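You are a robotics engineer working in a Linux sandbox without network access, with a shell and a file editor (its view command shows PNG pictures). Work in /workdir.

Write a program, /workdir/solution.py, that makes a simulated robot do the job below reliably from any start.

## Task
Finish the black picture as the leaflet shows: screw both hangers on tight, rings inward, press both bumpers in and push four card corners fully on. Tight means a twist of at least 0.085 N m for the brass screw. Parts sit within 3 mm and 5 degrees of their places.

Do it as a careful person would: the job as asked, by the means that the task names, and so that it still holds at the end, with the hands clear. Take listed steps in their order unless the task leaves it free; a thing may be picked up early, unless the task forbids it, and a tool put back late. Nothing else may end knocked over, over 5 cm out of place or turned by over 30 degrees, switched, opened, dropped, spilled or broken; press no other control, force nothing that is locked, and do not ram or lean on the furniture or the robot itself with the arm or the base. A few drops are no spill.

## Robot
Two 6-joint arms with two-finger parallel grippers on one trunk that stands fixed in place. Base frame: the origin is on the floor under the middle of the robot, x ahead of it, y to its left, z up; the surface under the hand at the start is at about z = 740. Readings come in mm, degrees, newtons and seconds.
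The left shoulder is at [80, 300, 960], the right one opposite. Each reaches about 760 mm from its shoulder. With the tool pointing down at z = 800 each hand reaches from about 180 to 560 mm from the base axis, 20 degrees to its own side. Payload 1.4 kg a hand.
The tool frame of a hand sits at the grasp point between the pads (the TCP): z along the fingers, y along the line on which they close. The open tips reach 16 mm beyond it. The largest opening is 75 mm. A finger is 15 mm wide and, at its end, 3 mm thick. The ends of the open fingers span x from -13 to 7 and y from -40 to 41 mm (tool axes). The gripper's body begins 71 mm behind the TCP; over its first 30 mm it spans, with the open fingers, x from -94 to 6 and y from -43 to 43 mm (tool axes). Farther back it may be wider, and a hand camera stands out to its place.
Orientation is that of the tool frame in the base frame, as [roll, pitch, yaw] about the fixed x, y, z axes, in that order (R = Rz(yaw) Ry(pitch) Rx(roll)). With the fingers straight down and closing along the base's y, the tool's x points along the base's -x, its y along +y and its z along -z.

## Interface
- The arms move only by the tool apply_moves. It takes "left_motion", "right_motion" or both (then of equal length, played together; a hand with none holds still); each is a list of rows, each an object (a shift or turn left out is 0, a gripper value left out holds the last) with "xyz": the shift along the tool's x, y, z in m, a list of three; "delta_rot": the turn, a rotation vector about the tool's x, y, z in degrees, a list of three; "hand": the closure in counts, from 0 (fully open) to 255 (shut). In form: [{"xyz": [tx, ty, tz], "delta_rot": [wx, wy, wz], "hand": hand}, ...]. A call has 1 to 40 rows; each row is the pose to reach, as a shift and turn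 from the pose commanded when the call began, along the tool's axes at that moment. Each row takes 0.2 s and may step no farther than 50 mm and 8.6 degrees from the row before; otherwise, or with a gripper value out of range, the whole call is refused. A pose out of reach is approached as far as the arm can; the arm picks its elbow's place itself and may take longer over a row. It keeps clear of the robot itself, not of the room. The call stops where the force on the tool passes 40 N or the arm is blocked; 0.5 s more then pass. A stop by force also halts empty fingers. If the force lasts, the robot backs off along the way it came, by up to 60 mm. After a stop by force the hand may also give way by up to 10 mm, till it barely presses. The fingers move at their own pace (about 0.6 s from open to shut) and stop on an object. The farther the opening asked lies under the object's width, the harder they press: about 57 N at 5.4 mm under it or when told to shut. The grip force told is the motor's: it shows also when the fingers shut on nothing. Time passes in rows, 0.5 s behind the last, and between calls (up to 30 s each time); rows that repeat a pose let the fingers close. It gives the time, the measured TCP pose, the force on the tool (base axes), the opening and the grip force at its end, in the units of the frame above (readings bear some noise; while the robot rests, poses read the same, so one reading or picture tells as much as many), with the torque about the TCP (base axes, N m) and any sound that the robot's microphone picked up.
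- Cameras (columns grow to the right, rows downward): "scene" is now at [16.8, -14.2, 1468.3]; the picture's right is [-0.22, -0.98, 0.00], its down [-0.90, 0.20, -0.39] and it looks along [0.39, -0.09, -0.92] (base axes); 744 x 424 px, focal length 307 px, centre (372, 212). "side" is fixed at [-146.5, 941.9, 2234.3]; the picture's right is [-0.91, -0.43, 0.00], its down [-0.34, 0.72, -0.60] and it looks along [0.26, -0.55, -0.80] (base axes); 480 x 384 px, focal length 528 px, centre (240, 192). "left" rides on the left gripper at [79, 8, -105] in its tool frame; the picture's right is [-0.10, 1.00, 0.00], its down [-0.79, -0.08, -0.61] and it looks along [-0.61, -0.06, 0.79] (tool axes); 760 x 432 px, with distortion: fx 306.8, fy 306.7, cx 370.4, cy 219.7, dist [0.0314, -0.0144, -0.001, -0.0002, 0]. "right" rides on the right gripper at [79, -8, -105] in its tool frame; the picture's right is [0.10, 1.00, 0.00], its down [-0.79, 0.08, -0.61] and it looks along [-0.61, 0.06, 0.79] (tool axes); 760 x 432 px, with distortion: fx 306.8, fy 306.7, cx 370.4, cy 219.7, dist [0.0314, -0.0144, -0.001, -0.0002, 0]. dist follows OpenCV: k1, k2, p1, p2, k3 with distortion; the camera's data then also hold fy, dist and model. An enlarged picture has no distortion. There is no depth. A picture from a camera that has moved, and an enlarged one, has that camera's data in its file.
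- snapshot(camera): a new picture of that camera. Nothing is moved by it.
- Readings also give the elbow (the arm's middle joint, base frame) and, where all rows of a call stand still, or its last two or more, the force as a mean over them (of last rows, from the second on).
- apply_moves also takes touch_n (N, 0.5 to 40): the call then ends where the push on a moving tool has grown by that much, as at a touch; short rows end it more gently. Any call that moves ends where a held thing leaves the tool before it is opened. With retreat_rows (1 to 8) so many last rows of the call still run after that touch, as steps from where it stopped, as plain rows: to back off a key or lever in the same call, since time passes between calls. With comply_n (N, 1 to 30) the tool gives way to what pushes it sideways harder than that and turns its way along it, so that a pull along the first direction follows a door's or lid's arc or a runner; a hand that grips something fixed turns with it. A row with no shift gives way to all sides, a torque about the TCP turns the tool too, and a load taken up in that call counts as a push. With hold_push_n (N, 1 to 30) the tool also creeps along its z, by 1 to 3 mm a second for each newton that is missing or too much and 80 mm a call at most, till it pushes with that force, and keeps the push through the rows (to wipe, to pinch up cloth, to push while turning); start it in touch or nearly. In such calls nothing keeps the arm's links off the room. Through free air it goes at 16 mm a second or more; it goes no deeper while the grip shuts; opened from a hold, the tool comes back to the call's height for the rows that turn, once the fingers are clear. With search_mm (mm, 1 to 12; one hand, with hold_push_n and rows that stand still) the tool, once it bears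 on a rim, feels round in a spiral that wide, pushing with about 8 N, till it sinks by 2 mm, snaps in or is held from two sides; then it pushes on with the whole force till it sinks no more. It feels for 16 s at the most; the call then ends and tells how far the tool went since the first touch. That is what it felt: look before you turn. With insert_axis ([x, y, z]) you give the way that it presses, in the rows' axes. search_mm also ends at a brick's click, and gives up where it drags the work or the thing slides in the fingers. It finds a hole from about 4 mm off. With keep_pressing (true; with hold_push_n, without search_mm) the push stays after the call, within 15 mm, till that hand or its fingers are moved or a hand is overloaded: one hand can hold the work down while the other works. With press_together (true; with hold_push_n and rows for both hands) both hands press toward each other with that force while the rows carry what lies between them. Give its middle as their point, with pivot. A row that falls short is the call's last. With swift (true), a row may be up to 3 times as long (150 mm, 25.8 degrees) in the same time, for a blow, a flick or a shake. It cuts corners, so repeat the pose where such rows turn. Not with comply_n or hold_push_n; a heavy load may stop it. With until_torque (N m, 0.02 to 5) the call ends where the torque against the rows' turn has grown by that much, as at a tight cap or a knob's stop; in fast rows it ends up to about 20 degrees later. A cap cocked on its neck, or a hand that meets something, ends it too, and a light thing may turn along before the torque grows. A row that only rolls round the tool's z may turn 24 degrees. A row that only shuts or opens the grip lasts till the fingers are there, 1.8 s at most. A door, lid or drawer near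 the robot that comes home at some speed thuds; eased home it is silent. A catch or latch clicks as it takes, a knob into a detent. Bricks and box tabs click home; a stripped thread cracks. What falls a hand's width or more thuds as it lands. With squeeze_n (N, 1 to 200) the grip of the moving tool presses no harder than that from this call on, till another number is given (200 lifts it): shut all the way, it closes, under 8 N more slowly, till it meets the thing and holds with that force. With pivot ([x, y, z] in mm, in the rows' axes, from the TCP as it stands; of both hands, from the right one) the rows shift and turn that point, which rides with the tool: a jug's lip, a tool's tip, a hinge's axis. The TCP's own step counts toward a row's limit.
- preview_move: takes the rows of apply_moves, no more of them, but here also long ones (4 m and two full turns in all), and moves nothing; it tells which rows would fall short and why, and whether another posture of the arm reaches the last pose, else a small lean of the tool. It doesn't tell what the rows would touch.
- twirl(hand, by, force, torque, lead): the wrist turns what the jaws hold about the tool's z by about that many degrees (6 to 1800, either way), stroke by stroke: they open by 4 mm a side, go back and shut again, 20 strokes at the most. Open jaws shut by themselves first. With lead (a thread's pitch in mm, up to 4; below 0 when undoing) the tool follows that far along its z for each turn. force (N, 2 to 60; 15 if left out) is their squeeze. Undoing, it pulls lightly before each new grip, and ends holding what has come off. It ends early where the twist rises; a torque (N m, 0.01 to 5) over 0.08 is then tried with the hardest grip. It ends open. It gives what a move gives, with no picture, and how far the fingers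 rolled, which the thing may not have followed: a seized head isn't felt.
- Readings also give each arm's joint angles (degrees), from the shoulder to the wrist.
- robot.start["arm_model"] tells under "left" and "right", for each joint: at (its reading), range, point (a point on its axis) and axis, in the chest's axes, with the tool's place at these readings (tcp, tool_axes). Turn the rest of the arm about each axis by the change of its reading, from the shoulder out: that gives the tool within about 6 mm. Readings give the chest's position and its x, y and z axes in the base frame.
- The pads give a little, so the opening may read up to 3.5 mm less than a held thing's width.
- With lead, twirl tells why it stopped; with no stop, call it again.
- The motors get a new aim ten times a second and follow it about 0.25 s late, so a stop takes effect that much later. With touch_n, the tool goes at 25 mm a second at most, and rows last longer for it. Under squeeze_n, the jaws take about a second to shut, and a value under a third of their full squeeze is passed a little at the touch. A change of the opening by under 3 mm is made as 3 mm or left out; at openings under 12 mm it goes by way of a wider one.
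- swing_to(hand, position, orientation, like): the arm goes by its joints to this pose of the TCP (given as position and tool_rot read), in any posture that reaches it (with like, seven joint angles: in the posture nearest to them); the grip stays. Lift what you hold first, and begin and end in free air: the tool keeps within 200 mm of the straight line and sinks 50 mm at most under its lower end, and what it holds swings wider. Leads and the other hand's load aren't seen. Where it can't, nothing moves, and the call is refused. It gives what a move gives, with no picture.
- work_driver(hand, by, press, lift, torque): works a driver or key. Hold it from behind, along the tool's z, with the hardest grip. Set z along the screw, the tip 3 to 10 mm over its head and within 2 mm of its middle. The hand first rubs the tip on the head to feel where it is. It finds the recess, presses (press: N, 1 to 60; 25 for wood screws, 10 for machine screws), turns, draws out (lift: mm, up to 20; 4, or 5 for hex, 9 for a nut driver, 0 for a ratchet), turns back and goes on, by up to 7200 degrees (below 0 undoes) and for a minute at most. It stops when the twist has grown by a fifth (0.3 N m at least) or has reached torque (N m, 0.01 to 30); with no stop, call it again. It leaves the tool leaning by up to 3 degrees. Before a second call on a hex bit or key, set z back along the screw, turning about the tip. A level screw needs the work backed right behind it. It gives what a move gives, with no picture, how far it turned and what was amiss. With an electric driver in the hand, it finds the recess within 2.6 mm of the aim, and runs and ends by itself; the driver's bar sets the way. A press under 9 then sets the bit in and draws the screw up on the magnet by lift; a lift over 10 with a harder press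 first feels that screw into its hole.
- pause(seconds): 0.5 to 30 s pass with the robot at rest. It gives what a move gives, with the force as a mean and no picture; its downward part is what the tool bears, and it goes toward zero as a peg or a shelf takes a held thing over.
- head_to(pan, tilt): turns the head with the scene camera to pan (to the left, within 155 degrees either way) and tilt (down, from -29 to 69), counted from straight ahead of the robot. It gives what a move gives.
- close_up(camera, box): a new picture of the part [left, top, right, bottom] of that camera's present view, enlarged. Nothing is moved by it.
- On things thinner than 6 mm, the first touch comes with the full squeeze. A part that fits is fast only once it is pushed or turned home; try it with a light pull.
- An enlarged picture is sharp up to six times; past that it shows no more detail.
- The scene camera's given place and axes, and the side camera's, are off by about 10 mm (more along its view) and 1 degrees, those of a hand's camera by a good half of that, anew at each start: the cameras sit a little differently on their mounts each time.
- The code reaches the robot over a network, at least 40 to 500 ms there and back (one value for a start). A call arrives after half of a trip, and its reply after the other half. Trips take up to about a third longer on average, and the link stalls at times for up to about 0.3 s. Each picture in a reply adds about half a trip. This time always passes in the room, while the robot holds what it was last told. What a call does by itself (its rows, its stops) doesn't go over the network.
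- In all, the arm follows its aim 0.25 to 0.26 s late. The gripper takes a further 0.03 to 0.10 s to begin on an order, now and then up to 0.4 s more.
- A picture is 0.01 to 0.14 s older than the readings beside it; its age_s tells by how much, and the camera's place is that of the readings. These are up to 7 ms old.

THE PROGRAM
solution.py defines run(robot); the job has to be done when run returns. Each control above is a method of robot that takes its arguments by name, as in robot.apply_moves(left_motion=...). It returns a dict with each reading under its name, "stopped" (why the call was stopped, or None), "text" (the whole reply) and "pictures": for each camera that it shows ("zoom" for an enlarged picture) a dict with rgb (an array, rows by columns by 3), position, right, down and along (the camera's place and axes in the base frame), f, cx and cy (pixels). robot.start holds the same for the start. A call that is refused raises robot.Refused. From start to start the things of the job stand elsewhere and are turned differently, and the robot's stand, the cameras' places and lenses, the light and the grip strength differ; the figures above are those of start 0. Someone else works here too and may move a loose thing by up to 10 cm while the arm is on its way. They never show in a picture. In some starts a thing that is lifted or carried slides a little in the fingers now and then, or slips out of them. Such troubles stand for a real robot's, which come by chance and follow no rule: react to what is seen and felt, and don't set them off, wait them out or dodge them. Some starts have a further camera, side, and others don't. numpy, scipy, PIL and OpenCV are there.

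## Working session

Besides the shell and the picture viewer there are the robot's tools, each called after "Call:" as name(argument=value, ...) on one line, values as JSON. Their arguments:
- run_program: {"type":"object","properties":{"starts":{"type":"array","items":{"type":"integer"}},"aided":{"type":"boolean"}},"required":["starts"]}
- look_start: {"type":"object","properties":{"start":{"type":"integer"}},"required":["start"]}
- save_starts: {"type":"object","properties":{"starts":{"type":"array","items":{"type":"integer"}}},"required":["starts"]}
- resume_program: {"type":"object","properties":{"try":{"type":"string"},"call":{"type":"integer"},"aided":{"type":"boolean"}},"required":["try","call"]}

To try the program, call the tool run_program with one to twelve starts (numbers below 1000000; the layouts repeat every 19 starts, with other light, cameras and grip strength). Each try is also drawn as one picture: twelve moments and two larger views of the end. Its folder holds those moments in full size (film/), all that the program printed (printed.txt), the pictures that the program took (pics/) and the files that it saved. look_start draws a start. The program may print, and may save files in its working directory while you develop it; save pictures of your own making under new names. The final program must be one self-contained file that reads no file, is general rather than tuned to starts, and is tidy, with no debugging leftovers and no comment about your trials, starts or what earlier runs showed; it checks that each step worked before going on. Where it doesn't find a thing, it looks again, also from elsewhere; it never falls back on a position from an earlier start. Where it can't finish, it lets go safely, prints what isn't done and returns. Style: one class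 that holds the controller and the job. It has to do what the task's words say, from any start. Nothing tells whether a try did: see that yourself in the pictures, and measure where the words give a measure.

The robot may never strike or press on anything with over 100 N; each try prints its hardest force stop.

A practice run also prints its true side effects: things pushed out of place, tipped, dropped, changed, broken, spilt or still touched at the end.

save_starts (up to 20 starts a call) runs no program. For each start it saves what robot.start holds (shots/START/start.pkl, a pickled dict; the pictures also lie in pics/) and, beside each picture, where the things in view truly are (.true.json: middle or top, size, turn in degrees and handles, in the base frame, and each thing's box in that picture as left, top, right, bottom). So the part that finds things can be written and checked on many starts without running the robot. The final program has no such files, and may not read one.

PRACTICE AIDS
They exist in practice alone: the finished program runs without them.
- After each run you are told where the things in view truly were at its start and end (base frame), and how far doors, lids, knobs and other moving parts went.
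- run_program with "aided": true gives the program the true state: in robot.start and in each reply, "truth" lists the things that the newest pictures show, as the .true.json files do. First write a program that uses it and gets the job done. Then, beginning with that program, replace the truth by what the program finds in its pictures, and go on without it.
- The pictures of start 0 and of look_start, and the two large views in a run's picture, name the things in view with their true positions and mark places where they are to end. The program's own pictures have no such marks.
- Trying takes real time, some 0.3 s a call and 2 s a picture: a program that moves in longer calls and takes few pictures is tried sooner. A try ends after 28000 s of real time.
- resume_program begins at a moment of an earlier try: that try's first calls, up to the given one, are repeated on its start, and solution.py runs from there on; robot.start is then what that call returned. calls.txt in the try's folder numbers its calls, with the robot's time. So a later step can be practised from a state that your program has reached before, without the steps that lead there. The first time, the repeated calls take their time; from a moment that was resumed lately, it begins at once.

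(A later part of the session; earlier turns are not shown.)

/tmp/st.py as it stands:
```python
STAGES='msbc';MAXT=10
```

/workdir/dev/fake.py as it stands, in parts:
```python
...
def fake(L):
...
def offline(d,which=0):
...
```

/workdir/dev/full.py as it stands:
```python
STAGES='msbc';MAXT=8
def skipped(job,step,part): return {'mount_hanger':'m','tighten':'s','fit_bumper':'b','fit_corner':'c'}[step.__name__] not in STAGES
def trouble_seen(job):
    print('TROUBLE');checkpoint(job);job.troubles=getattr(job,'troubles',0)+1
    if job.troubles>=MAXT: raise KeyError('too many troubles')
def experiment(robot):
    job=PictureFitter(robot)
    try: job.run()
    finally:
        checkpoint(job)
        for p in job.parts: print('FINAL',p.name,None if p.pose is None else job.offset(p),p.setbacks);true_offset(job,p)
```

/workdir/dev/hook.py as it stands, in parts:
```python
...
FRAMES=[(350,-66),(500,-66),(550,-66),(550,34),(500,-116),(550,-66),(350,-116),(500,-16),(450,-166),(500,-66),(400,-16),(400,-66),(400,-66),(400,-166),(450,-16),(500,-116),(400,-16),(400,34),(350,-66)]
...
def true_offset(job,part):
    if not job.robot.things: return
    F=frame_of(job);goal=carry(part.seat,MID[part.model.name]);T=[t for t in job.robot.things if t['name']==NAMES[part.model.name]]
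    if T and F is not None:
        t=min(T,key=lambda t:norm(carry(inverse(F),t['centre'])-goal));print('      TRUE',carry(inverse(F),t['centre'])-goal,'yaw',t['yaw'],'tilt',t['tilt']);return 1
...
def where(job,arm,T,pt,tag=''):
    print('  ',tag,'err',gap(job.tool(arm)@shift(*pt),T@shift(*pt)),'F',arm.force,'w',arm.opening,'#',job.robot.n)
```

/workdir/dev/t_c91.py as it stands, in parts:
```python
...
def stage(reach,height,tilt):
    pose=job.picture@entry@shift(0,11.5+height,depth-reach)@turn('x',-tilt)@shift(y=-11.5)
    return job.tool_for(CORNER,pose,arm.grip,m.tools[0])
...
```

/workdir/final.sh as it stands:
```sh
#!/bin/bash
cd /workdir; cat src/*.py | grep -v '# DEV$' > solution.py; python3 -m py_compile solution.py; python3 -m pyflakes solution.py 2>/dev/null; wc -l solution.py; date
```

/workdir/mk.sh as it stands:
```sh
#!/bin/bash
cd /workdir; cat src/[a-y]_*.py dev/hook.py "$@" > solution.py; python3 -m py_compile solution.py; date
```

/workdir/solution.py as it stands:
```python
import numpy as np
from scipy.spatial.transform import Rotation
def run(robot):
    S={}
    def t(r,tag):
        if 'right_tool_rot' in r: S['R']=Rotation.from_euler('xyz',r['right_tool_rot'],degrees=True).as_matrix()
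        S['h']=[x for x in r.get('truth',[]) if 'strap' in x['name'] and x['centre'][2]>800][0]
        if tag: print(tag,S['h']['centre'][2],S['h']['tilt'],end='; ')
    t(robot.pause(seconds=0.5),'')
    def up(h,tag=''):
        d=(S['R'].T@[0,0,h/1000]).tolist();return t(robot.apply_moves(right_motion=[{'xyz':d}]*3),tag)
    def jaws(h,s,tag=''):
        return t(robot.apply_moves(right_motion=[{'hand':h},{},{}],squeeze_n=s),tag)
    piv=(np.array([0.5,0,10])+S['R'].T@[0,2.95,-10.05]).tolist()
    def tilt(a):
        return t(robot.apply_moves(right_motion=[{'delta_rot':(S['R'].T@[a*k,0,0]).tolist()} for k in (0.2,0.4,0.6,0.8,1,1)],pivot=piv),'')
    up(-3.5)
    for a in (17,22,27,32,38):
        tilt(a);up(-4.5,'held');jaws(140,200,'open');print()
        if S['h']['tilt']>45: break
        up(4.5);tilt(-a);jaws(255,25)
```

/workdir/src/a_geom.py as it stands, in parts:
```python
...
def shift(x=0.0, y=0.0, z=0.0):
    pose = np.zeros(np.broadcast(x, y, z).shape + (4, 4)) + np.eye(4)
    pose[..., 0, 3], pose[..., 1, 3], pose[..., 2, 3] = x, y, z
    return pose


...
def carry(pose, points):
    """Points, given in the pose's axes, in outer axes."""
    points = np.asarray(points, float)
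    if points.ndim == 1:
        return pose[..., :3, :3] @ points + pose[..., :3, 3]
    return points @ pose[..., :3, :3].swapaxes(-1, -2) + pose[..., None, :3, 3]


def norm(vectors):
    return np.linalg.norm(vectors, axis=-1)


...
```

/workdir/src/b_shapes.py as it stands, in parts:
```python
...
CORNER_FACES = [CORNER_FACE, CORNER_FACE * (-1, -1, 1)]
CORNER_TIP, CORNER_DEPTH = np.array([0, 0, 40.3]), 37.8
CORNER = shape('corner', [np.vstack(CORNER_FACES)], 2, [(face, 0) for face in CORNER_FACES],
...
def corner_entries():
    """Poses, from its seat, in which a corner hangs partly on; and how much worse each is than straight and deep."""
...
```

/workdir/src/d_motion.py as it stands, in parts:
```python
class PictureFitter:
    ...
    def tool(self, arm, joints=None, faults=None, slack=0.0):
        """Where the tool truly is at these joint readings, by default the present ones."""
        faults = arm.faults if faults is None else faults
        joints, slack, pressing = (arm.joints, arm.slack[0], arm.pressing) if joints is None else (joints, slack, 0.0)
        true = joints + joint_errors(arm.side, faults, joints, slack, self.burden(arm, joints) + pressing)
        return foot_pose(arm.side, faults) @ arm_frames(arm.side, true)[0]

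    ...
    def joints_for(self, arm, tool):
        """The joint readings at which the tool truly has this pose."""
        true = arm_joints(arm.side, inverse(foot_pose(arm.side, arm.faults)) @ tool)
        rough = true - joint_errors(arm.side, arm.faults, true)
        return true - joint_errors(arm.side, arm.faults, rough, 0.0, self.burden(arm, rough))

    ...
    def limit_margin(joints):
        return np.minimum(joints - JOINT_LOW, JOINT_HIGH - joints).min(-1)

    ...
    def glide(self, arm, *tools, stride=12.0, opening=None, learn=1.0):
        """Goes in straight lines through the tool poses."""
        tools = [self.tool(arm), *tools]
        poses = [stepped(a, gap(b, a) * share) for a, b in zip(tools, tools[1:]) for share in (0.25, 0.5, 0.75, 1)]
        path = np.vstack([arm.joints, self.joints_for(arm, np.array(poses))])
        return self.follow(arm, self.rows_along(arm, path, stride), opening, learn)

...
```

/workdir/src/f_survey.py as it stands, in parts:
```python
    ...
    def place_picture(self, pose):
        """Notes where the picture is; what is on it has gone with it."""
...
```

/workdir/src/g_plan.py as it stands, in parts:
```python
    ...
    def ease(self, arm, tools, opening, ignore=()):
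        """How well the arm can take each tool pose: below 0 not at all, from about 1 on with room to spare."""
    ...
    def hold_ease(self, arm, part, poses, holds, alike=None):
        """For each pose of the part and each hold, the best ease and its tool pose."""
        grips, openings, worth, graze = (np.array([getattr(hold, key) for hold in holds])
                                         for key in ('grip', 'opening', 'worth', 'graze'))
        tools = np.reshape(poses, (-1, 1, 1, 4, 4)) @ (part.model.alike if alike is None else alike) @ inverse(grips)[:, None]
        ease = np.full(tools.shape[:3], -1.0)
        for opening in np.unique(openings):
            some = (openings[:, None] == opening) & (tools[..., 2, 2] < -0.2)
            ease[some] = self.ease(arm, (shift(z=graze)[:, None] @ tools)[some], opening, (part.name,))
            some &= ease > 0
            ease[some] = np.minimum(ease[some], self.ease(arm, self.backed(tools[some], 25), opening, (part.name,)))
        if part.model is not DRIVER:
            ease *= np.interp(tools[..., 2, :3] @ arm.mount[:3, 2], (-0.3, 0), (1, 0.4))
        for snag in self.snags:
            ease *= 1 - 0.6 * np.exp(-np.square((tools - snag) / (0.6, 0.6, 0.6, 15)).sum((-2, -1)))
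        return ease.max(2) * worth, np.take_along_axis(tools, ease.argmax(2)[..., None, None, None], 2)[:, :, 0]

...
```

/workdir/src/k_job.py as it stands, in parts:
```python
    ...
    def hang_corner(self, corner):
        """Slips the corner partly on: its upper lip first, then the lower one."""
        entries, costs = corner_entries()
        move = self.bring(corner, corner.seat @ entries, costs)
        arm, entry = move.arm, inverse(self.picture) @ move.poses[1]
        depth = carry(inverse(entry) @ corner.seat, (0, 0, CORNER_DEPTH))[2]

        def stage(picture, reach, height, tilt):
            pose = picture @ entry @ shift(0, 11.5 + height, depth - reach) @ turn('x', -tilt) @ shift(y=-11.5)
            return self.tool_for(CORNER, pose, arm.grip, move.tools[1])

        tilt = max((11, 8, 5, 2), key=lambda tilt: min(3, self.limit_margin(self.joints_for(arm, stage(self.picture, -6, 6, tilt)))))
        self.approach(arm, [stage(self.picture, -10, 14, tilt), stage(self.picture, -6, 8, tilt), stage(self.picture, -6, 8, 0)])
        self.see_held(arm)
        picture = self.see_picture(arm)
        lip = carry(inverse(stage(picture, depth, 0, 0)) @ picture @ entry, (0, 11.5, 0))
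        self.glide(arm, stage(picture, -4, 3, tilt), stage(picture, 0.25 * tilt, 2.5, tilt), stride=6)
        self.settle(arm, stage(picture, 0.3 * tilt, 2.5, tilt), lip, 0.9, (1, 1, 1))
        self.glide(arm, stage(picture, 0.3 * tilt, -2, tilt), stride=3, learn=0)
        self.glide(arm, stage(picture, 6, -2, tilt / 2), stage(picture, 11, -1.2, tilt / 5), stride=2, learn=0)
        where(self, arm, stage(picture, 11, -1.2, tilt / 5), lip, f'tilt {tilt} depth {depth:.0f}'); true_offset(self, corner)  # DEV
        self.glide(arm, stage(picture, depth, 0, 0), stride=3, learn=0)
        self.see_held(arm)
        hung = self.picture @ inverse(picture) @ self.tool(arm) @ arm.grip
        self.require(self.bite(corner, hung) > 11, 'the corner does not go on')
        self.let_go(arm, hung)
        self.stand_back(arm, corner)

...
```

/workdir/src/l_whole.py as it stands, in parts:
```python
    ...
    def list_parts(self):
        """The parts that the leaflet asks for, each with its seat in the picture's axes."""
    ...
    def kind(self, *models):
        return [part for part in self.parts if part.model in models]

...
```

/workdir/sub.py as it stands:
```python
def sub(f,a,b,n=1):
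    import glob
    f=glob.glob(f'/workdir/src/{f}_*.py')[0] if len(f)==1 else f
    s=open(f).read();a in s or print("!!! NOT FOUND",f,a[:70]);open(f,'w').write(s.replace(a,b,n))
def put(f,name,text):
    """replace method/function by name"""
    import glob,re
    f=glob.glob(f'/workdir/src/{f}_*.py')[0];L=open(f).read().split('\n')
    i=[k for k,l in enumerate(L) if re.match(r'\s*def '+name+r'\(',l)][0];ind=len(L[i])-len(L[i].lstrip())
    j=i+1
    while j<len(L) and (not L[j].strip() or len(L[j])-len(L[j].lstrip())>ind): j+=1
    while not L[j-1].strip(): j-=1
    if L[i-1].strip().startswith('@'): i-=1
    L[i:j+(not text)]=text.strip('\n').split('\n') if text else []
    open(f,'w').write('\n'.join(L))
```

```bash
cd /workdir && grep -n "^draw\|cradle" runs/049_start9[012]/out.txt runs/045*/out.txt runs/043*/out.txt| cut -c1-170 | head -40; cat > /tmp/e.py <<'EOF'
exec(open('/workdir/sub.py').read())
sub('g', """        tools = np.reshape(poses, (-1, 1, 1, 4, 4)) @ (part.model.alike if alike is None else alike) @ inverse(grips)[:, None]
""", """        poses = np.reshape(poses, (-1, 1, 1, 4, 4))
        tools = poses @ (part.model.alike if alike is None else alike) @ inverse(grips)[:, None]
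""")
sub('g', """        if part.model is not DRIVER:
""", """        if part.model is CORNER and abs(poses[0, 0, 0, 2, 3] - PICTURE_Z + PICTURE_THICKNESS / 2) < 3:
            run_ups = (poses @ shift(z=CORNER_RUN_UP) @ inverse(poses) @ tools)[ease > 0]
            ease[ease > 0] = np.minimum(ease[ease > 0], (self.limit_margin(self.joints_for(arm, run_ups)) - 2) / 8)
        if part.model is not DRIVER:
""")
sub('b', "CORNER_TIP, CORNER_DEPTH = np.array([0, 0, 40.3]), 37.8", "CORNER_TIP, CORNER_DEPTH, CORNER_RUN_UP = np.array([0, 0, 40.3]), 37.8, 27.0")
EOF
cat > dev/t_reach.py <<'EOF'
exec(open('dev/fake.py').read())
entries,costs=corner_entries()
for L in (1,2,3,4,7,8,13,14,17,6,0):
    job=fake(L);job.parts=[];job.list_parts();P0=job.picture
    for d in (0,20,43):
        job.place_picture(P0@shift(-d))
        print(L,FRAMES[L],d,[[float((job.hold_ease(arm,p,job.picture@p.seat@entries,CORNER.holds)[0].max(1)*(1-costs)).max().round(2)) for arm in job.arms] for p in job.kind(CORNER)])
EOF
python3 dev/t_reach.py > /tmp/a.txt; python3 /tmp/e.py; python3 dev/t_reach.py > /tmp/b.txt; paste -d'\n' /tmp/a.txt /tmp/b.txt
```

```text
runs/049_start90/out.txt:23:STEP draw_picture cradle # 42 95.1
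runs/049_start91/out.txt:23:STEP draw_picture cradle # 42 93.6
runs/049_start91/out.txt:24:draw left -30.0 0.6 0.31 # 42 93.6
runs/049_start91/out.txt:26:   truth picture cradle [500.0, -116.0, 777.0] -90.0 0  
runs/049_start92/out.txt:24:STEP draw_picture cradle # 43 92.3
runs/045_start85/out.txt:25:STEP draw_picture cradle # 40 78.2
runs/045_start85/out.txt:26:draw left -30.0 0.35 0.31 # 40 78.2
runs/045_start85/out.txt:28:   truth picture cradle [500.0, -66.0, 777.0] -90.0 0  
runs/045_start87/out.txt:26:STEP draw_picture cradle # 46 113.9
runs/045_start88/out.txt:37:STEP draw_picture cradle # 48 148.8
runs/045_start89/out.txt:27:STEP draw_picture cradle # 40 91.1
runs/043_start57/out.txt:36:STEP draw_picture cradle # 43 87.7
runs/043_start62/out.txt:22:STEP draw_picture cradle # 45 118.4
runs/043_start62/out.txt:23:draw left -40.0 0.78 -0.13 # 45 118.4
runs/043_start62/out.txt:25:   truth picture cradle [550.0, -66.0, 777.0] -90.0 0  
runs/043_start63/out.txt:24:STEP draw_picture cradle # 45 130.4
runs/043_start64/out.txt:17:STEP draw_picture cradle # 45 116.3
1 (500, -66) 0 [[-0.17, 0.3], [0.79, -0.17], [1.09, 1.02], [1.13, 1.0]]
1 (500, -66) 0 [[-0.17, 0.3], [0.79, -0.17], [1.09, 1.02], [1.13, 1.0]]
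1 (500, -66) 20 [[-0.04, 0.9], [0.86, -0.17], [1.13, 1.02], [1.13, 0.97]]
1 (500, -66) 20 [[-0.04, 0.55], [0.86, -0.17], [1.13, 1.02], [1.13, 0.97]]
1 (500, -66) 43 [[0.22, 0.86], [1.04, -0.17], [1.13, 1.02], [1.13, 0.99]]
1 (500, -66) 43 [[-0.04, 0.86], [1.04, -0.17], [1.13, 1.02], [1.13, 0.99]]
2 (550, -66) 0 [[-0.17, 0.16], [0.29, -0.17], [1.02, 1.02], [1.13, 0.94]]
2 (550, -66) 0 [[-0.17, 0.16], [0.08, -0.17], [1.02, 1.02], [1.13, 0.94]]
2 (550, -66) 20 [[-0.17, 0.21], [0.32, -0.17], [1.06, 1.02], [1.13, 0.97]]
2 (550, -66) 20 [[-0.17, 0.21], [0.32, -0.17], [1.06, 1.02], [1.13, 0.97]]
2 (550, -66) 43 [[-0.17, 0.28], [0.79, -0.17], [1.08, 1.02], [1.13, 1.0]]
2 (550, -66) 43 [[-0.17, 0.28], [0.79, -0.17], [1.08, 1.02], [1.13, 1.0]]
3 (550, 34) 0 [[-0.17, 0.16], [0.07, -0.17], [1.01, 1.08], [1.03, 1.02]]
3 (550, 34) 0 [[-0.17, 0.16], [0.03, -0.17], [1.01, 1.08], [1.03, 1.02]]
3 (550, 34) 20 [[-0.17, 0.3], [0.18, -0.17], [1.01, 1.08], [1.03, 1.02]]
3 (550, 34) 20 [[-0.17, 0.21], [0.13, -0.17], [1.01, 1.08], [1.03, 1.02]]
3 (550, 34) 43 [[-0.17, 0.73], [0.29, -0.17], [1.01, 1.08], [1.03, 1.05]]
3 (550, 34) 43 [[-0.17, 0.71], [0.29, -0.17], [1.01, 1.08], [1.03, 1.05]]
4 (500, -116) 0 [[-0.04, 0.29], [0.86, -0.17], [1.14, 1.02], [1.17, 0.7]]
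4 (500, -116) 0 [[-0.04, 0.29], [0.82, -0.17], [1.14, 1.02], [1.17, 0.7]]
4 (500, -116) 20 [[0.48, 0.43], [0.96, -0.17], [1.17, 1.02], [1.17, 0.52]]
4 (500, -116) 20 [[-0.04, 0.43], [0.96, -0.17], [1.17, 1.02], [1.17, 0.52]]
4 (500, -116) 43 [[0.79, 0.58], [1.04, -0.17], [1.17, 1.03], [1.17, 0.65]]
4 (500, -116) 43 [[0.56, 0.58], [0.97, -0.17], [1.17, 1.03], [1.17, 0.65]]
7 (500, -16) 0 [[-0.17, 0.41], [0.65, -0.17], [1.02, 1.03], [1.04, 1.01]]
7 (500, -16) 0 [[-0.17, 0.41], [0.65, -0.17], [1.02, 1.03], [1.04, 1.01]]
7 (500, -16) 20 [[-0.17, 0.8], [0.79, -0.17], [1.06, 1.02], [1.04, 1.02]]
7 (500, -16) 20 [[-0.17, 0.7], [0.79, -0.17], [1.06, 1.02], [1.04, 1.02]]
7 (500, -16) 43 [[-0.17, 1.03], [1.04, -0.17], [1.08, 1.02], [1.04, 1.03]]
7 (500, -16) 43 [[-0.17, 1.03], [1.04, -0.17], [1.08, 1.02], [1.04, 1.03]]
8 (450, -166) 0 [[0.86, 0.47], [1.04, -0.17], [1.19, 1.03], [1.18, -0.06]]
8 (450, -166) 0 [[0.84, 0.47], [1.04, -0.17], [1.19, 1.03], [1.18, -0.06]]
8 (450, -166) 20 [[0.97, 0.65], [1.09, -0.17], [1.19, 1.03], [1.18, -0.05]]
8 (450, -166) 20 [[0.97, 0.65], [1.09, -0.17], [1.19, 1.03], [1.18, -0.05]]
8 (450, -166) 43 [[1.03, 0.82], [1.13, -0.17], [1.19, 1.03], [1.18, -0.04]]
8 (450, -166) 43 [[1.03, 0.82], [1.13, -0.17], [1.19, 1.03], [1.18, -0.04]]
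13 (400, -166) 0 [[1.03, 0.95], [1.14, -0.17], [1.19, 1.03], [1.18, -0.04]]
13 (400, -166) 0 [[1.03, 0.95], [1.14, -0.17], [1.19, 1.03], [1.18, -0.04]]
13 (400, -166) 20 [[1.08, 1.0], [1.16, -0.17], [1.19, 1.03], [1.18, 0.36]]
13 (400, -166) 20 [[1.08, 1.0], [1.16, -0.17], [1.19, 1.03], [1.18, 0.2]]
13 (400, -166) 43 [[1.11, 1.01], [1.18, -0.17], [1.13, 1.02], [1.12, 0.68]]
13 (400, -166) 43 [[1.11, 1.01], [1.18, -0.17], [1.13, 1.02], [1.12, 0.68]]
14 (450, -16) 0 [[-0.04, 1.03], [1.06, -0.17], [1.08, 1.02], [1.04, 1.04]]
14 (450, -16) 0 [[-0.04, 1.03], [1.06, -0.17], [1.08, 1.02], [1.04, 1.04]]
14 (450, -16) 20 [[-0.04, 1.02], [1.06, -0.07], [1.11, 1.02], [1.04, 1.08]]
14 (450, -16) 20 [[-0.04, 1.02], [1.06, -0.07], [1.11, 1.02], [1.04, 1.08]]
14 (450, -16) 43 [[0.53, 1.03], [1.06, -0.04], [1.13, 1.02], [1.04, 1.08]]
14 (450, -16) 43 [[-0.04, 1.03], [1.06, -0.04], [1.13, 1.02], [1.04, 1.08]]
17 (400, 34) 0 [[-0.04, 1.08], [1.03, 0.79], [1.08, 1.09], [1.02, 1.15]]
17 (400, 34) 0 [[-0.04, 1.08], [1.03, 0.56], [1.08, 1.09], [1.02, 1.15]]
17 (400, 34) 20 [[-0.04, 1.09], [1.03, 0.8], [1.08, 1.07], [1.02, 1.16]]
17 (400, 34) 20 [[-0.04, 1.09], [1.03, 0.79], [1.08, 1.07], [1.02, 1.16]]
17 (400, 34) 43 [[0.53, 1.12], [1.08, 0.95], [1.08, 1.04], [1.01, 1.12]]
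17 (400, 34) 43 [[-0.01, 1.12], [1.08, 0.84], [1.08, 1.04], [1.01, 1.12]]
6 (350, -116) 0 [[1.08, 1.01], [1.17, -0.17], [1.06, 0.96], [1.04, 0.72]]
6 (350, -116) 0 [[1.08, 1.01], [1.17, -0.17], [1.06, 0.96], [1.04, 0.72]]
6 (350, -116) 20 [[1.1, 1.02], [1.18, -0.17], [0.41, 0.29], [0.54, -0.08]]
6 (350, -116) 20 [[1.1, 1.02], [1.18, -0.17], [0.41, 0.29], [0.54, -0.08]]
6 (350, -116) 43 [[1.13, 1.05], [1.18, -0.04], [-0.04, -0.04], [-0.04, -0.06]]
6 (350, -116) 43 [[1.13, 1.05], [1.18, -0.04], [-0.04, -0.04], [-0.04, -0.06]]
0 (350, -66) 0 [[1.02, 1.04], [1.13, -0.04], [1.06, 0.96], [1.03, 1.04]]
0 (350, -66) 0 [[0.97, 1.04], [1.13, -0.04], [1.06, 0.96], [1.03, 1.04]]
0 (350, -66) 20 [[1.04, 1.08], [1.16, 0.43], [0.35, 0.51], [0.54, 0.06]]
0 (350, -66) 20 [[1.02, 1.08], [1.16, -0.04], [0.35, 0.51], [0.54, -0.01]]
0 (350, -66) 43 [[1.08, 1.1], [1.18, 0.78], [-0.04, -0.04], [-0.03, -0.04]]
0 (350, -66) 43 [[1.08, 1.1], [1.18, 0.39], [-0.04, -0.04], [-0.03, -0.04]]
```

```bash
cd /workdir && sed -n 22,34p runs/049_start91/out.txt | cut -c1-200; python3 - <<'EOF'
exec(open('dev/fake.py').read())
for n in (42,451):
    job,_=offline('049_start91',n);print(job.picture[:3,3])
EOF
grep -n "does not go on" -B12 runs/049_start90/out.txt runs/049_start94/out.txt | cut -c1-190
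```

```text
== checkpoint  call 42 t=93.6
STEP draw_picture cradle # 42 93.6
draw left -30.0 0.6 0.31 # 42 93.6
   truth black picture frame [500.0, -116.0, 813.0] -90.0 0  
   truth picture cradle [500.0, -116.0, 777.0] -90.0 0  
   picture [ 0.14 -0.4   0.01 -0.1  -0.23  0.01] 0.73 0.64 v 25
   track [ 2.58  0.57  0.   -0.    0.    0.11] 0.86 1.0 tilt 0.33 v 26
STEP mount_hanger left screw # 71 137.9
move left hanger right 14.4 -30.0 0.6 relay # 71 137.9
   first left hanger [ 0.01 -1.34  0.11  0.18  0.13  1.95] 0.75 v 28
   see left hanger [-0.43 -0.18  1.38 -0.47 -0.73 -0.48] 0.63 1.0 v 29
   see left hanger [-1.55 -0.59 -0.09  0.92  0.36  1.76] 0.56 1.0 v 30
   pinch 0.78 3 w 14.4 [-0.37  0.02 -0.46 -0.33  0.41  0.08]
[ 508.66 -115.34  824.  ]
[ 487.59 -115.17  824.  ]
runs/049_start90/out.txt-327-   held [28.61 -0.43 -9.95  0.16 47.55 -0.64] 0.3 SLID 0.59 0.84 25.4 v 187
runs/049_start90/out.txt-328-move upper right corner right 52 25.0 1.05  # 476 761.3
runs/049_start90/out.txt-329-   first upper right corner [-14.99 -23.86  -1.33   0.45  -1.48 -61.29] 0.87 v 188
runs/049_start90/out.txt-330-   see upper right corner [-0.15 -0.7   0.04  0.21  0.98 -0.3 ] 0.9 1.0 v 189
runs/049_start90/out.txt-331-   see upper right corner [-0.09  0.19  1.15  0.45  1.1  -0.16] 0.95 0.95 v 190
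runs/049_start90/out.txt-332-   pinch 0.78 3 w 51.4 [-1.98 -0.04 -0.69  0.7  -0.41  0.12]
runs/049_start90/out.txt-333-   held [ 1.94  0.11  0.36 -0.08  1.03 -0.27] 0.86  0.86 0.82 51.4 v 191
runs/049_start90/out.txt-334-   held [ 0.19 -0.04 -0.35 -0.14  0.37 -0.01] 0.92  0.92 0.82 51.4 v 192
runs/049_start90/out.txt-335-   picture [ 2.71 -0.   -0.35  0.03  0.04  0.21] 0.84 0.08 v 193
runs/049_start90/out.txt-336-   tilt 11 depth 23 err [ 7.35 -2.74  4.67 -0.78 -1.5  -0.06] F [-1.5 -0.7  0.6] w 51.2 # 500
runs/049_start90/out.txt-337-      TRUE [ 21.25 -30.25   6.  ] yaw 179.0 tilt 175
runs/049_start90/out.txt-338-   held [ 0.17  0.03 -0.28 -0.16  0.3  -0.04] 0.93  0.93 0.83 51.2 v 194
runs/049_start90/out.txt:339:upper right corner: the corner does not go on
--
runs/049_start94/out.txt-393-   held [-0.61 -0.    1.02 -0.1   0.35 -0.02] 0.88  0.88 0.76 25.6 v 249
runs/049_start94/out.txt-394-move upper right corner right 52 -5.0 1.15  # 582 1060.9
runs/049_start94/out.txt-395-   first upper right corner [ 1.76 14.35 -1.27 -0.12 -1.05 -2.18] 0.88 v 250
runs/049_start94/out.txt-396-   see upper right corner [ 0.81  0.24 -0.26  0.54  0.94  0.16] 0.81 1.0 v 251
runs/049_start94/out.txt-397-   see upper right corner [0.01 0.35 0.25 0.47 0.66 0.2 ] 0.81 0.98 v 252
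runs/049_start94/out.txt-398-   pinch 0.7 2 w 51.3 [-0.21  0.03 -1.5  -0.06 -0.46  0.08]
runs/049_start94/out.txt-399-   held [-0.38 -0.26  0.23  0.22 -0.22  0.13] 0.89  0.89 0.77 51.3 v 253
runs/049_start94/out.txt-400-   held [-0.06  0.01  0.23  0.15 -0.21 -0.1 ] 0.79  0.79 0.77 51.3 v 254
runs/049_start94/out.txt-401-   picture [ 1.4  -1.05  0.33 -0.06 -0.11  0.03] 0.81 0.12 v 255
runs/049_start94/out.txt-402-   tilt 11 depth 23 err [ 7.92 -2.7   2.37 -0.78 -2.05 -0.2 ] F [ 1.6 -0.1  0.4] w 51.3 # 602
runs/049_start94/out.txt-403-      TRUE [ 32.93 -18.94   3.  ] yaw 89.0 tilt 4
runs/049_start94/out.txt-404-   held [-0.05 -0.06  0.06  0.11  0.21  0.07] 0.74  0.74 0.76 51.1 v 256
runs/049_start94/out.txt:405:upper right corner: the corner does not go on
```

```bash
cd /workdir && grep -h -A1 "^   tilt .* depth" runs/04[2-9]*/out.txt | grep -v "^--" | paste - - | sed 's/  */ /g' | cut -c1-150
```

```text
 tilt 11 depth 15 err [ 1.17 -1.35 1.41 0.02 -0.23 -0.02] F [ 0.8 -1.3 -0.1] w 51.6 # 456	 TRUE [ 3.47 27.09 0. ] yaw -164.0 tilt 1
 tilt 11 depth 19 err [15.52 2.29 24.38 -1.94 -4.5 0.51] F [7.1 2.5 7.2] w 51.1 # 515	 TRUE [ 1.61 19.05 0. ] yaw -161.0 tilt 4
 tilt 11 depth 15 err [18.74 5.42 24.75 -1.36 -4.32 1.36] F [-0.8 3.3 8.2] w 51.1 # 547	 TRUE [ 3.72 13.09 0. ] yaw -158.0 tilt 4
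 tilt 11 depth 15 err [19.69 3.97 25.52 -1.46 -4.87 0.83] F [-0.2 3. 8.4] w 51.1 # 576	 TRUE [6.79 9.14 0. ] yaw -168.0 tilt 3
 tilt 11 depth 15 err [-11.71 12.16 -37.21 3.66 3.61 1.38] F [1.8 1. 0. ] w 51.1 # 605	 TRUE [-0.04 -0.98 0. ] yaw 178.0 tilt 1
 tilt 11 depth 23 err [ 0.18 -1.95 -0.2 0.13 -0.23 0.06] F [-1.6 0.9 -0.5] w 50.9 # 439	 TRUE [18.68 15.35 0. ] yaw -172.0 tilt 2
 tilt 11 depth 23 err [ 2.02 -0.2 -0. -0.45 -0.62 0.12] F [-0.5 -0.5 0.5] w 51.1 # 605	 TRUE [ 18.95 -20.18 0. ] yaw -172.0 tilt 177
 tilt 11 depth 23 err [ 0.34 0.66 0.71 0.12 -0. 0.03] F [ 1.7 -0.7 -1.8] w 50.9 # 653	 TRUE [-18. 23.2 0. ] yaw 9.0 tilt 178
 tilt 11 depth 23 err [-0.29 0.19 -0.15 0.11 0.38 -0.25] F [-1.2 2.4 0. ] w 50.9 # 709	 TRUE [-14.53 -24.28 0. ] yaw 89.0 tilt 178
 tilt 11 depth 19 err [ 5.05 3.44 4.76 0.85 -1.25 0.55] F [-0.3 -0.2 1.3] w 51.8 # 499	 TRUE [15.35 34.3 4. ] yaw -171.0 tilt 3
 tilt 11 depth 15 err [ 0.17 0.83 1.09 -0.08 -0.07 0.05] F [-3.1 -0.4 -0.6] w 51.1 # 558	 TRUE [ 25.79 -11.06 0. ] yaw 89.0 tilt 2
 tilt 11 depth 23 err [ 0.77 -0.39 1.02 -0.11 0.14 0.09] F [ 0.6 -0.4 -0.1] w 51.0 # 690	 TRUE [-18.25 18.25 0. ] yaw 10.0 tilt 178
 tilt 11 depth 23 err [-1.57 -6.54 0.95 -1.59 0.63 -0.98] F [-1.9 1.5 0. ] w 51.1 # 783	 TRUE [-23.25 -27.25 3. ] yaw 7.0 tilt 5
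 tilt 11 depth 15 err [ 0.99 0.38 -1.93 0.14 -0.07 0.31] F [-1.7 1.4 0.2] w 51.7 # 498	 TRUE [ 4.47 27.11 -1. ] yaw -165.0 tilt 3
 tilt 11 depth 19 err [-1.25 1.43 2.37 0.07 -0.13 0.01] F [-1.7 -0.2 0.3] w 51.0 # 553	 TRUE [ 7.05 -26.39 0. ] yaw 169.0 tilt 177
 tilt 11 depth 23 err [ 0.2 2.33 -0.34 0.48 0.29 0.02] F [ 2. -0.4 0.8] w 51.0 # 618	 TRUE [-13.25 26.25 0. ] yaw -1.0 tilt 177
 tilt 11 depth 23 err [-1.78 -1.34 0.46 -0.62 -0.04 0.2 ] F [ 0. -0.5 -0.2] w 51.0 # 670	 TRUE [-15.25 -27.25 0. ] yaw 1.0 tilt 4
 tilt 11 depth 23 err [ 0.28 -0.28 -1.55 -0.03 0.07 -0.2 ] F [-4.2 -4.4 -0.1] w 51.4 # 525	 TRUE [12.56 22.25 0. ] yaw 179.0 tilt 2
 tilt 11 depth 23 err [ 2.42 -0.52 -0.5 -0.55 -0.57 0.04] F [ 0.4 -0.3 -0.5] w 51.4 # 580	 TRUE [ 26.84 -14.04 0. ] yaw 90.0 tilt 3
 tilt 11 depth 23 err [ 1.3 0.32 0.94 -0.29 -0.26 0.33] F [-1.4 1. 1. ] w 51.1 # 628	 TRUE [-13. 23.28 0. ] yaw -90.0 tilt 2
 tilt 11 depth 19 err [-0.83 0.28 0.52 0.02 0.51 -0.29] F [0.2 1.1 1.5] w 51.1 # 682	 TRUE [-13.25 -26.25 0. ] yaw -4.0 tilt 3
 tilt 11 depth 19 err [-0.05 -2.03 0.88 0.08 -0.22 -0.14] F [ 0.9 -0.3 1. ] w 51.3 # 469	 TRUE [ 8.49 26.18 0. ] yaw -172.0 tilt 2
 tilt 11 depth 23 err [ 1.46 -0.1 1.01 0.04 -0.54 -0.12] F [-2.7 0.9 -0.2] w 51.3 # 540	 TRUE [ 14.02 -24.27 0. ] yaw 179.0 tilt 177
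 tilt 11 depth 23 err [-0.66 1.69 -1.43 0.14 0.34 -0.39] F [-2.4 -3.9 0.1] w 51.0 # 614	 TRUE [-15.25 24.25 0. ] yaw 0.0 tilt 178
 tilt 11 depth 23 err [ 1.96 1.39 1.44 0.04 -0.19 0.04] F [ 1.3 -0.3 -0.5] w 51.0 # 671	 TRUE [-17.95 -20.2 0. ] yaw 82.0 tilt 178
 tilt 11 depth 23 err [ 3.14 1.49 0.26 0.45 -0.52 0.27] F [-8.3 1.3 -0.2] w 51.1 # 506	 TRUE [17.47 27.33 0. ] yaw 179.0 tilt 3
 tilt 11 depth 23 err [ 2.1 -1.14 1.49 -0.48 -0.6 0.02] F [ 1.3 0.6 -0.5] w 51.0 # 576	 TRUE [ 21.98 -22.13 0. ] yaw 88.0 tilt 3
 tilt 11 depth 23 err [ 0.65 -0.77 -0.64 -0.13 0.3 -0.1 ] F [-0.5 -1.4 0.1] w 51.0 # 627	 TRUE [-13.98 22.27 0. ] yaw -91.0 tilt 2
 tilt 11 depth 23 err [-1.2 -1.2 -0.31 -0.77 0.1 0.38] F [ 0.5 0.6 -0.8] w 51.2 # 684	 TRUE [-16.25 -25.25 0. ] yaw 1.0 tilt 4
 tilt 11 depth 23 err [ 0.62 0.95 0.18 0.38 -0.48 -0. ] F [-0.8 -1.2 -1.4] w 51.2 # 427	 TRUE [14.47 27.28 0. ] yaw -90.0 tilt 176
 tilt 11 depth 23 err [ 7.35 -2.74 4.67 -0.78 -1.5 -0.06] F [-1.5 -0.7 0.6] w 51.2 # 500	 TRUE [ 21.25 -30.25 6. ] yaw 179.0 tilt 175
 tilt 11 depth 23 err [-0.58 1.02 -0.11 -0.28 -0.16 0.23] F [-3.4 -0.2 0.3] w 51.2 # 535	 TRUE [ 13.25 -24.25 0. ] yaw 180.0 tilt 178
 tilt 11 depth 23 err [ 1.34 -0.78 -1.32 0.03 0.47 -0.21] F [-1.9 -2.4 -0.1] w 51.2 # 605	 TRUE [-12.25 22.25 0. ] yaw 0.0 tilt 178
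 tilt 11 depth 23 err [-0.88 -1.42 -1.83 -0.65 0.41 0.09] F [-1.7 0.4 0.5] w 51.6 # 668	 TRUE [-14.25 -28.25 0. ] yaw 1.0 tilt 6
 tilt 11 depth 15 err [-0.68 0.14 -0.74 -0.3 0.14 0.3 ] F [ 3.2 -0.8 0.1] w 51.1 # 529	 TRUE [ 8.44 29.18 0. ] yaw -180.0 tilt 2
 tilt 11 depth 23 err [ 3.31 -0.58 -0.12 -0.25 -0.6 -0.35] F [2.4 1.6 2.3] w 51.1 # 605	 TRUE [ 17.93 -19.2 0. ] yaw 78.0 tilt 3
 tilt 11 depth 23 err [-1.19 1.94 -0.95 0.08 0.37 -0.13] F [-1.7 0.1 -1. ] w 51.1 # 671	 TRUE [-15.25 26.25 0. ] yaw 0.0 tilt 177
 tilt 11 depth 23 err [-0.13 -1.1 -0.7 -0.88 0.07 0.1 ] F [ 0.9 1.2 -1.1] w 51.1 # 730	 TRUE [-14.25 -26.25 0. ] yaw 1.0 tilt 3
 tilt 11 depth 23 err [ 2.5 -0.29 0.96 0.58 -0.94 -0.19] F [ 0.5 -0.6 -0.4] w 51.0 # 490	 TRUE [17.49 26.33 0. ] yaw 179.0 tilt 3
 tilt 11 depth 23 err [-0.12 0.4 0.05 -0.34 -0.63 0.02] F [-1.1 -0.1 0.5] w 51.2 # 564	 TRUE [ 18.93 -19.18 0. ] yaw -172.0 tilt 178
 tilt 11 depth 23 err [-1.17 -0.21 -0.09 0.18 0.2 0.02] F [-1.2 -2.4 -1.1] w 51.2 # 614	 TRUE [-15.98 22.23 0. ] yaw -91.0 tilt 2
 tilt 11 depth 23 err [ 0.73 0.1 0.51 -0.18 -0.08 0.16] F [-0.2 1.4 -0.9] w 51.0 # 680	 TRUE [-13.25 -24.25 0. ] yaw 91.0 tilt 179
 tilt 11 depth 23 err [ 0.32 0.22 0.2 0.12 -0.09 -0.08] F [-3.5 2. -0.5] w 51.1 # 549	 TRUE [24.7 14.46 0. ] yaw 178.0 tilt 2
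 tilt 11 depth 23 err [ 7.92 -2.7 2.37 -0.78 -2.05 -0.2 ] F [ 1.6 -0.1 0.4] w 51.3 # 602	 TRUE [ 32.93 -18.94 3. ] yaw 89.0 tilt 4
 tilt 11 depth 23 err [ 0.45 1.43 -0.45 -0.3 -0.19 0.06] F [-2. -0.8 -0.1] w 51.1 # 640	 TRUE [ 23.81 -12.09 0. ] yaw 89.0 tilt 2
 tilt 11 depth 19 err [ 0.45 1.49 -0.07 0.2 0.13 -0.01] F [ 0.5 -1.1 0.4] w 50.9 # 695	 TRUE [-7.11 29.39 0. ] yaw -101.0 tilt 2
 tilt 11 depth 19 err [-1.33 -0.17 -0.29 -0.86 0.08 0.41] F [ 1.1 0.8 -0.3] w 51.1 # 752	 TRUE [-10.25 -27.25 0. ] yaw 10.0 tilt 3
```

```bash
cd /workdir && cat > /tmp/e.py <<'EOF'
exec(open('/workdir/sub.py').read())
sub('k', """        self.glide(arm, stage(picture, 0.3 * tilt, -2, tilt), stride=3, learn=0)
        self.glide(arm, stage(picture, 6, -2, tilt / 2), stage(picture, 11, -1.2, tilt / 5), stride=2, learn=0)
        where(self, arm, stage(picture, 11, -1.2, tilt / 5), lip, f'tilt {tilt} depth {depth:.0f}'); true_offset(self, corner)  # DEV
""", """        for dip in (2.5, 6):
            entered = stage(picture, 11, 1 - dip, tilt / 5)
            self.glide(arm, stage(picture, 0.3 * tilt, -dip, tilt), stride=3, learn=0)
            self.glide(arm, stage(picture, 6, -dip, tilt / 2), entered, stride=2, learn=0)
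            where(self, arm, entered, lip, f'tilt {tilt} depth {depth:.0f} dip {dip}'); true_offset(self, corner)  # DEV
            if norm((carry(self.tool(arm), lip) - carry(entered, lip))[:2]) < 4.5:
                break
""")
EOF
python3 /tmp/e.py; grep -h -A1 "^FINAL .* hanger" runs/04[2-9]*/out.txt | grep -v "^--" | paste - - | sed 's/  */ /g' | cut -c1-150; echo "STAGES='msbc';MAXT=12" > /tmp/st.py; ./mk.sh dev/full.py /tmp/st.py; cp solution.py /tmp/dev_solution.py; ./final.sh; cp /tmp/dev_solution.py solution.py; for s in 113 95 97 98; do echo $s $((s%19)); done
```

```text
FINAL left hanger [-0.95 1. 0.02 0.6 -0.05 -1.2 ] 0	 TRUE [-0.31 0.62 -0.3 ] yaw -92.0 tilt 0
FINAL right hanger [ 0.21 0.27 0.02 -0.04 -0.02 -0.32] 0	 TRUE [-0.68 -0.41 -0.3 ] yaw 88.0 tilt 0
FINAL left hanger [-0.54 1.11 0.01 0.38 0. 2.69] 0	 TRUE [ 0.69 0.63 -0.3 ] yaw -88.0 tilt 0
FINAL right hanger [ 0.08 0.43 -0.01 0.11 -0.01 -1.04] 0	 TRUE [ 0.32 -0.4 -0.3 ] yaw 88.0 tilt 0
FINAL left hanger [-0.3 0.96 0.02 0.29 -0.01 -1.41] 0	 TRUE [ 0. 1. -0.3] yaw -91.0 tilt 0
FINAL right hanger [ 0.29 -0.58 -0. -0.04 -0.13 1.85] 0	 TRUE [ 0. -1. -0.3] yaw 93.0 tilt 0
FINAL left hanger [ 0.27 -0.49 0.03 0.09 -0.1 -2.78] 0	 TRUE [ 1. 0. -0.3] yaw -93.0 tilt 0
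FINAL right hanger [-170.38 -231.25 -84.5 -0.59 1.16 -69.89] 0	 TRUE [ 1. 150. -0.3] yaw -93.0 tilt 0
FINAL left hanger [-0.19 0.44 -0.03 0.53 -0.02 1.56] 0	 TRUE [ 1. 0. -0.3] yaw -89.0 tilt 0
FINAL right hanger None 0	 TRUE [ 16. -26. -84.3] yaw -27.0 tilt 60
FINAL left hanger [ 0.2 0. -0.02 0.41 0.02 0.67] 0	 TRUE [ 1. 1. -0.3] yaw -90.0 tilt 0
FINAL right hanger [-0.45 0.66 -0.02 -0.1 0.11 -0.12] 0	 TRUE [ 0. 1. -0.3] yaw 90.0 tilt 0
FINAL left hanger [-0.41 -0.65 0. -0.1 -0.01 2.64] 0	 TRUE [ 0. 0. -0.3] yaw -87.0 tilt 0
FINAL right hanger [-0.82 0.57 0.01 0.09 -0.04 -0.76] 0	 TRUE [ 0. 0. -0.3] yaw 90.0 tilt 0
FINAL left hanger [-79.34 -98.25 13.34 7.49 85.59 148.25] 0	 TRUE [-76. -74. -0.3] yaw 81.0 tilt 60
FINAL right hanger [-0.27 0.66 0.01 0.03 0.02 0.01] 0	 TRUE [-1. 0. -0.3] yaw 90.0 tilt 0
FINAL left hanger [-0.1 -0.44 0.01 0.48 0.12 0.15] 0	 TRUE [ 1.3 -0.62 -0.3 ] yaw -89.0 tilt 0
FINAL right hanger [-0.21 0.34 0.01 0.1 -0.07 1.63] 0	 TRUE [ 0.69 -0.63 -0.3 ] yaw 92.0 tilt 0
FINAL left hanger [ 87.25 -59.43 -73.99 39.48 -72.48 46.52] 0	 TRUE [ 8. -18. -0.3] yaw -73.0 tilt 60
FINAL right hanger [-0.15 -0.2 -0.05 -0.36 0.03 -0.31] 0	 TRUE [ 0. 0. -0.3] yaw 90.0 tilt 0
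FINAL left hanger [-0.82 0.84 0. 0.28 0.02 -1.2 ] 0	 TRUE [ 0. 1. -0.3] yaw -92.0 tilt 0
FINAL right hanger [-0.42 0.09 0.01 0.03 -0. -0.4 ] 0	 TRUE [-1. -1. -0.3] yaw 89.0 tilt 0
FINAL left hanger [-0.46 -0.14 0.01 0.11 -0.06 -0.63] 0	 TRUE [-1. 0. -0.3] yaw -91.0 tilt 0
FINAL right hanger [ 76.58 -173.37 -83.94 -0.63 -0.12 -105.88] 0	 TRUE [ -1. 150. -0.3] yaw -91.0 tilt 0
FINAL left hanger [-0.61 0.32 0. 0.34 -0. 4.33] 0	 TRUE [ 1. 1. -0.3] yaw -85.0 tilt 0
FINAL right hanger [-0.52 -1.03 -0.01 -0.45 0.07 1.22] 0	 TRUE [ 0. 0. -0.3] yaw 91.0 tilt 0
FINAL left hanger [-0.03 -0.67 0. 0.07 0.11 -0.85] 0	 TRUE [ 1. 0. -0.3] yaw -90.0 tilt 0
FINAL right hanger [-0.24 -0.3 -0.03 0.02 -0.11 -0.46] 0	 TRUE [ 0. -1. -0.3] yaw 90.0 tilt 0
FINAL left hanger [ 0.44 0.55 0. 0.07 0.08 -1.42] 0	 TRUE [ 2. 1. -0.3] yaw -92.0 tilt 0
FINAL right hanger [-0.43 -0.23 -0.01 0.15 0. 0.3 ] 0	 TRUE [-1. 0. -0.3] yaw 90.0 tilt 0
FINAL left hanger [ 0.37 -0.43 0.01 0.13 -0.04 -1.1 ] 0	 TRUE [ 0. 0. -0.3] yaw -91.0 tilt 0
FINAL right hanger [-0.67 -0.51 0. 0.01 -0.06 -2.73] 0	 TRUE [ 0. -1. -0.3] yaw 88.0 tilt 0
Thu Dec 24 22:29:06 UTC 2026
2413 solution.py
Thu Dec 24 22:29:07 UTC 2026
113 18
95 0
97 2
98 3
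```

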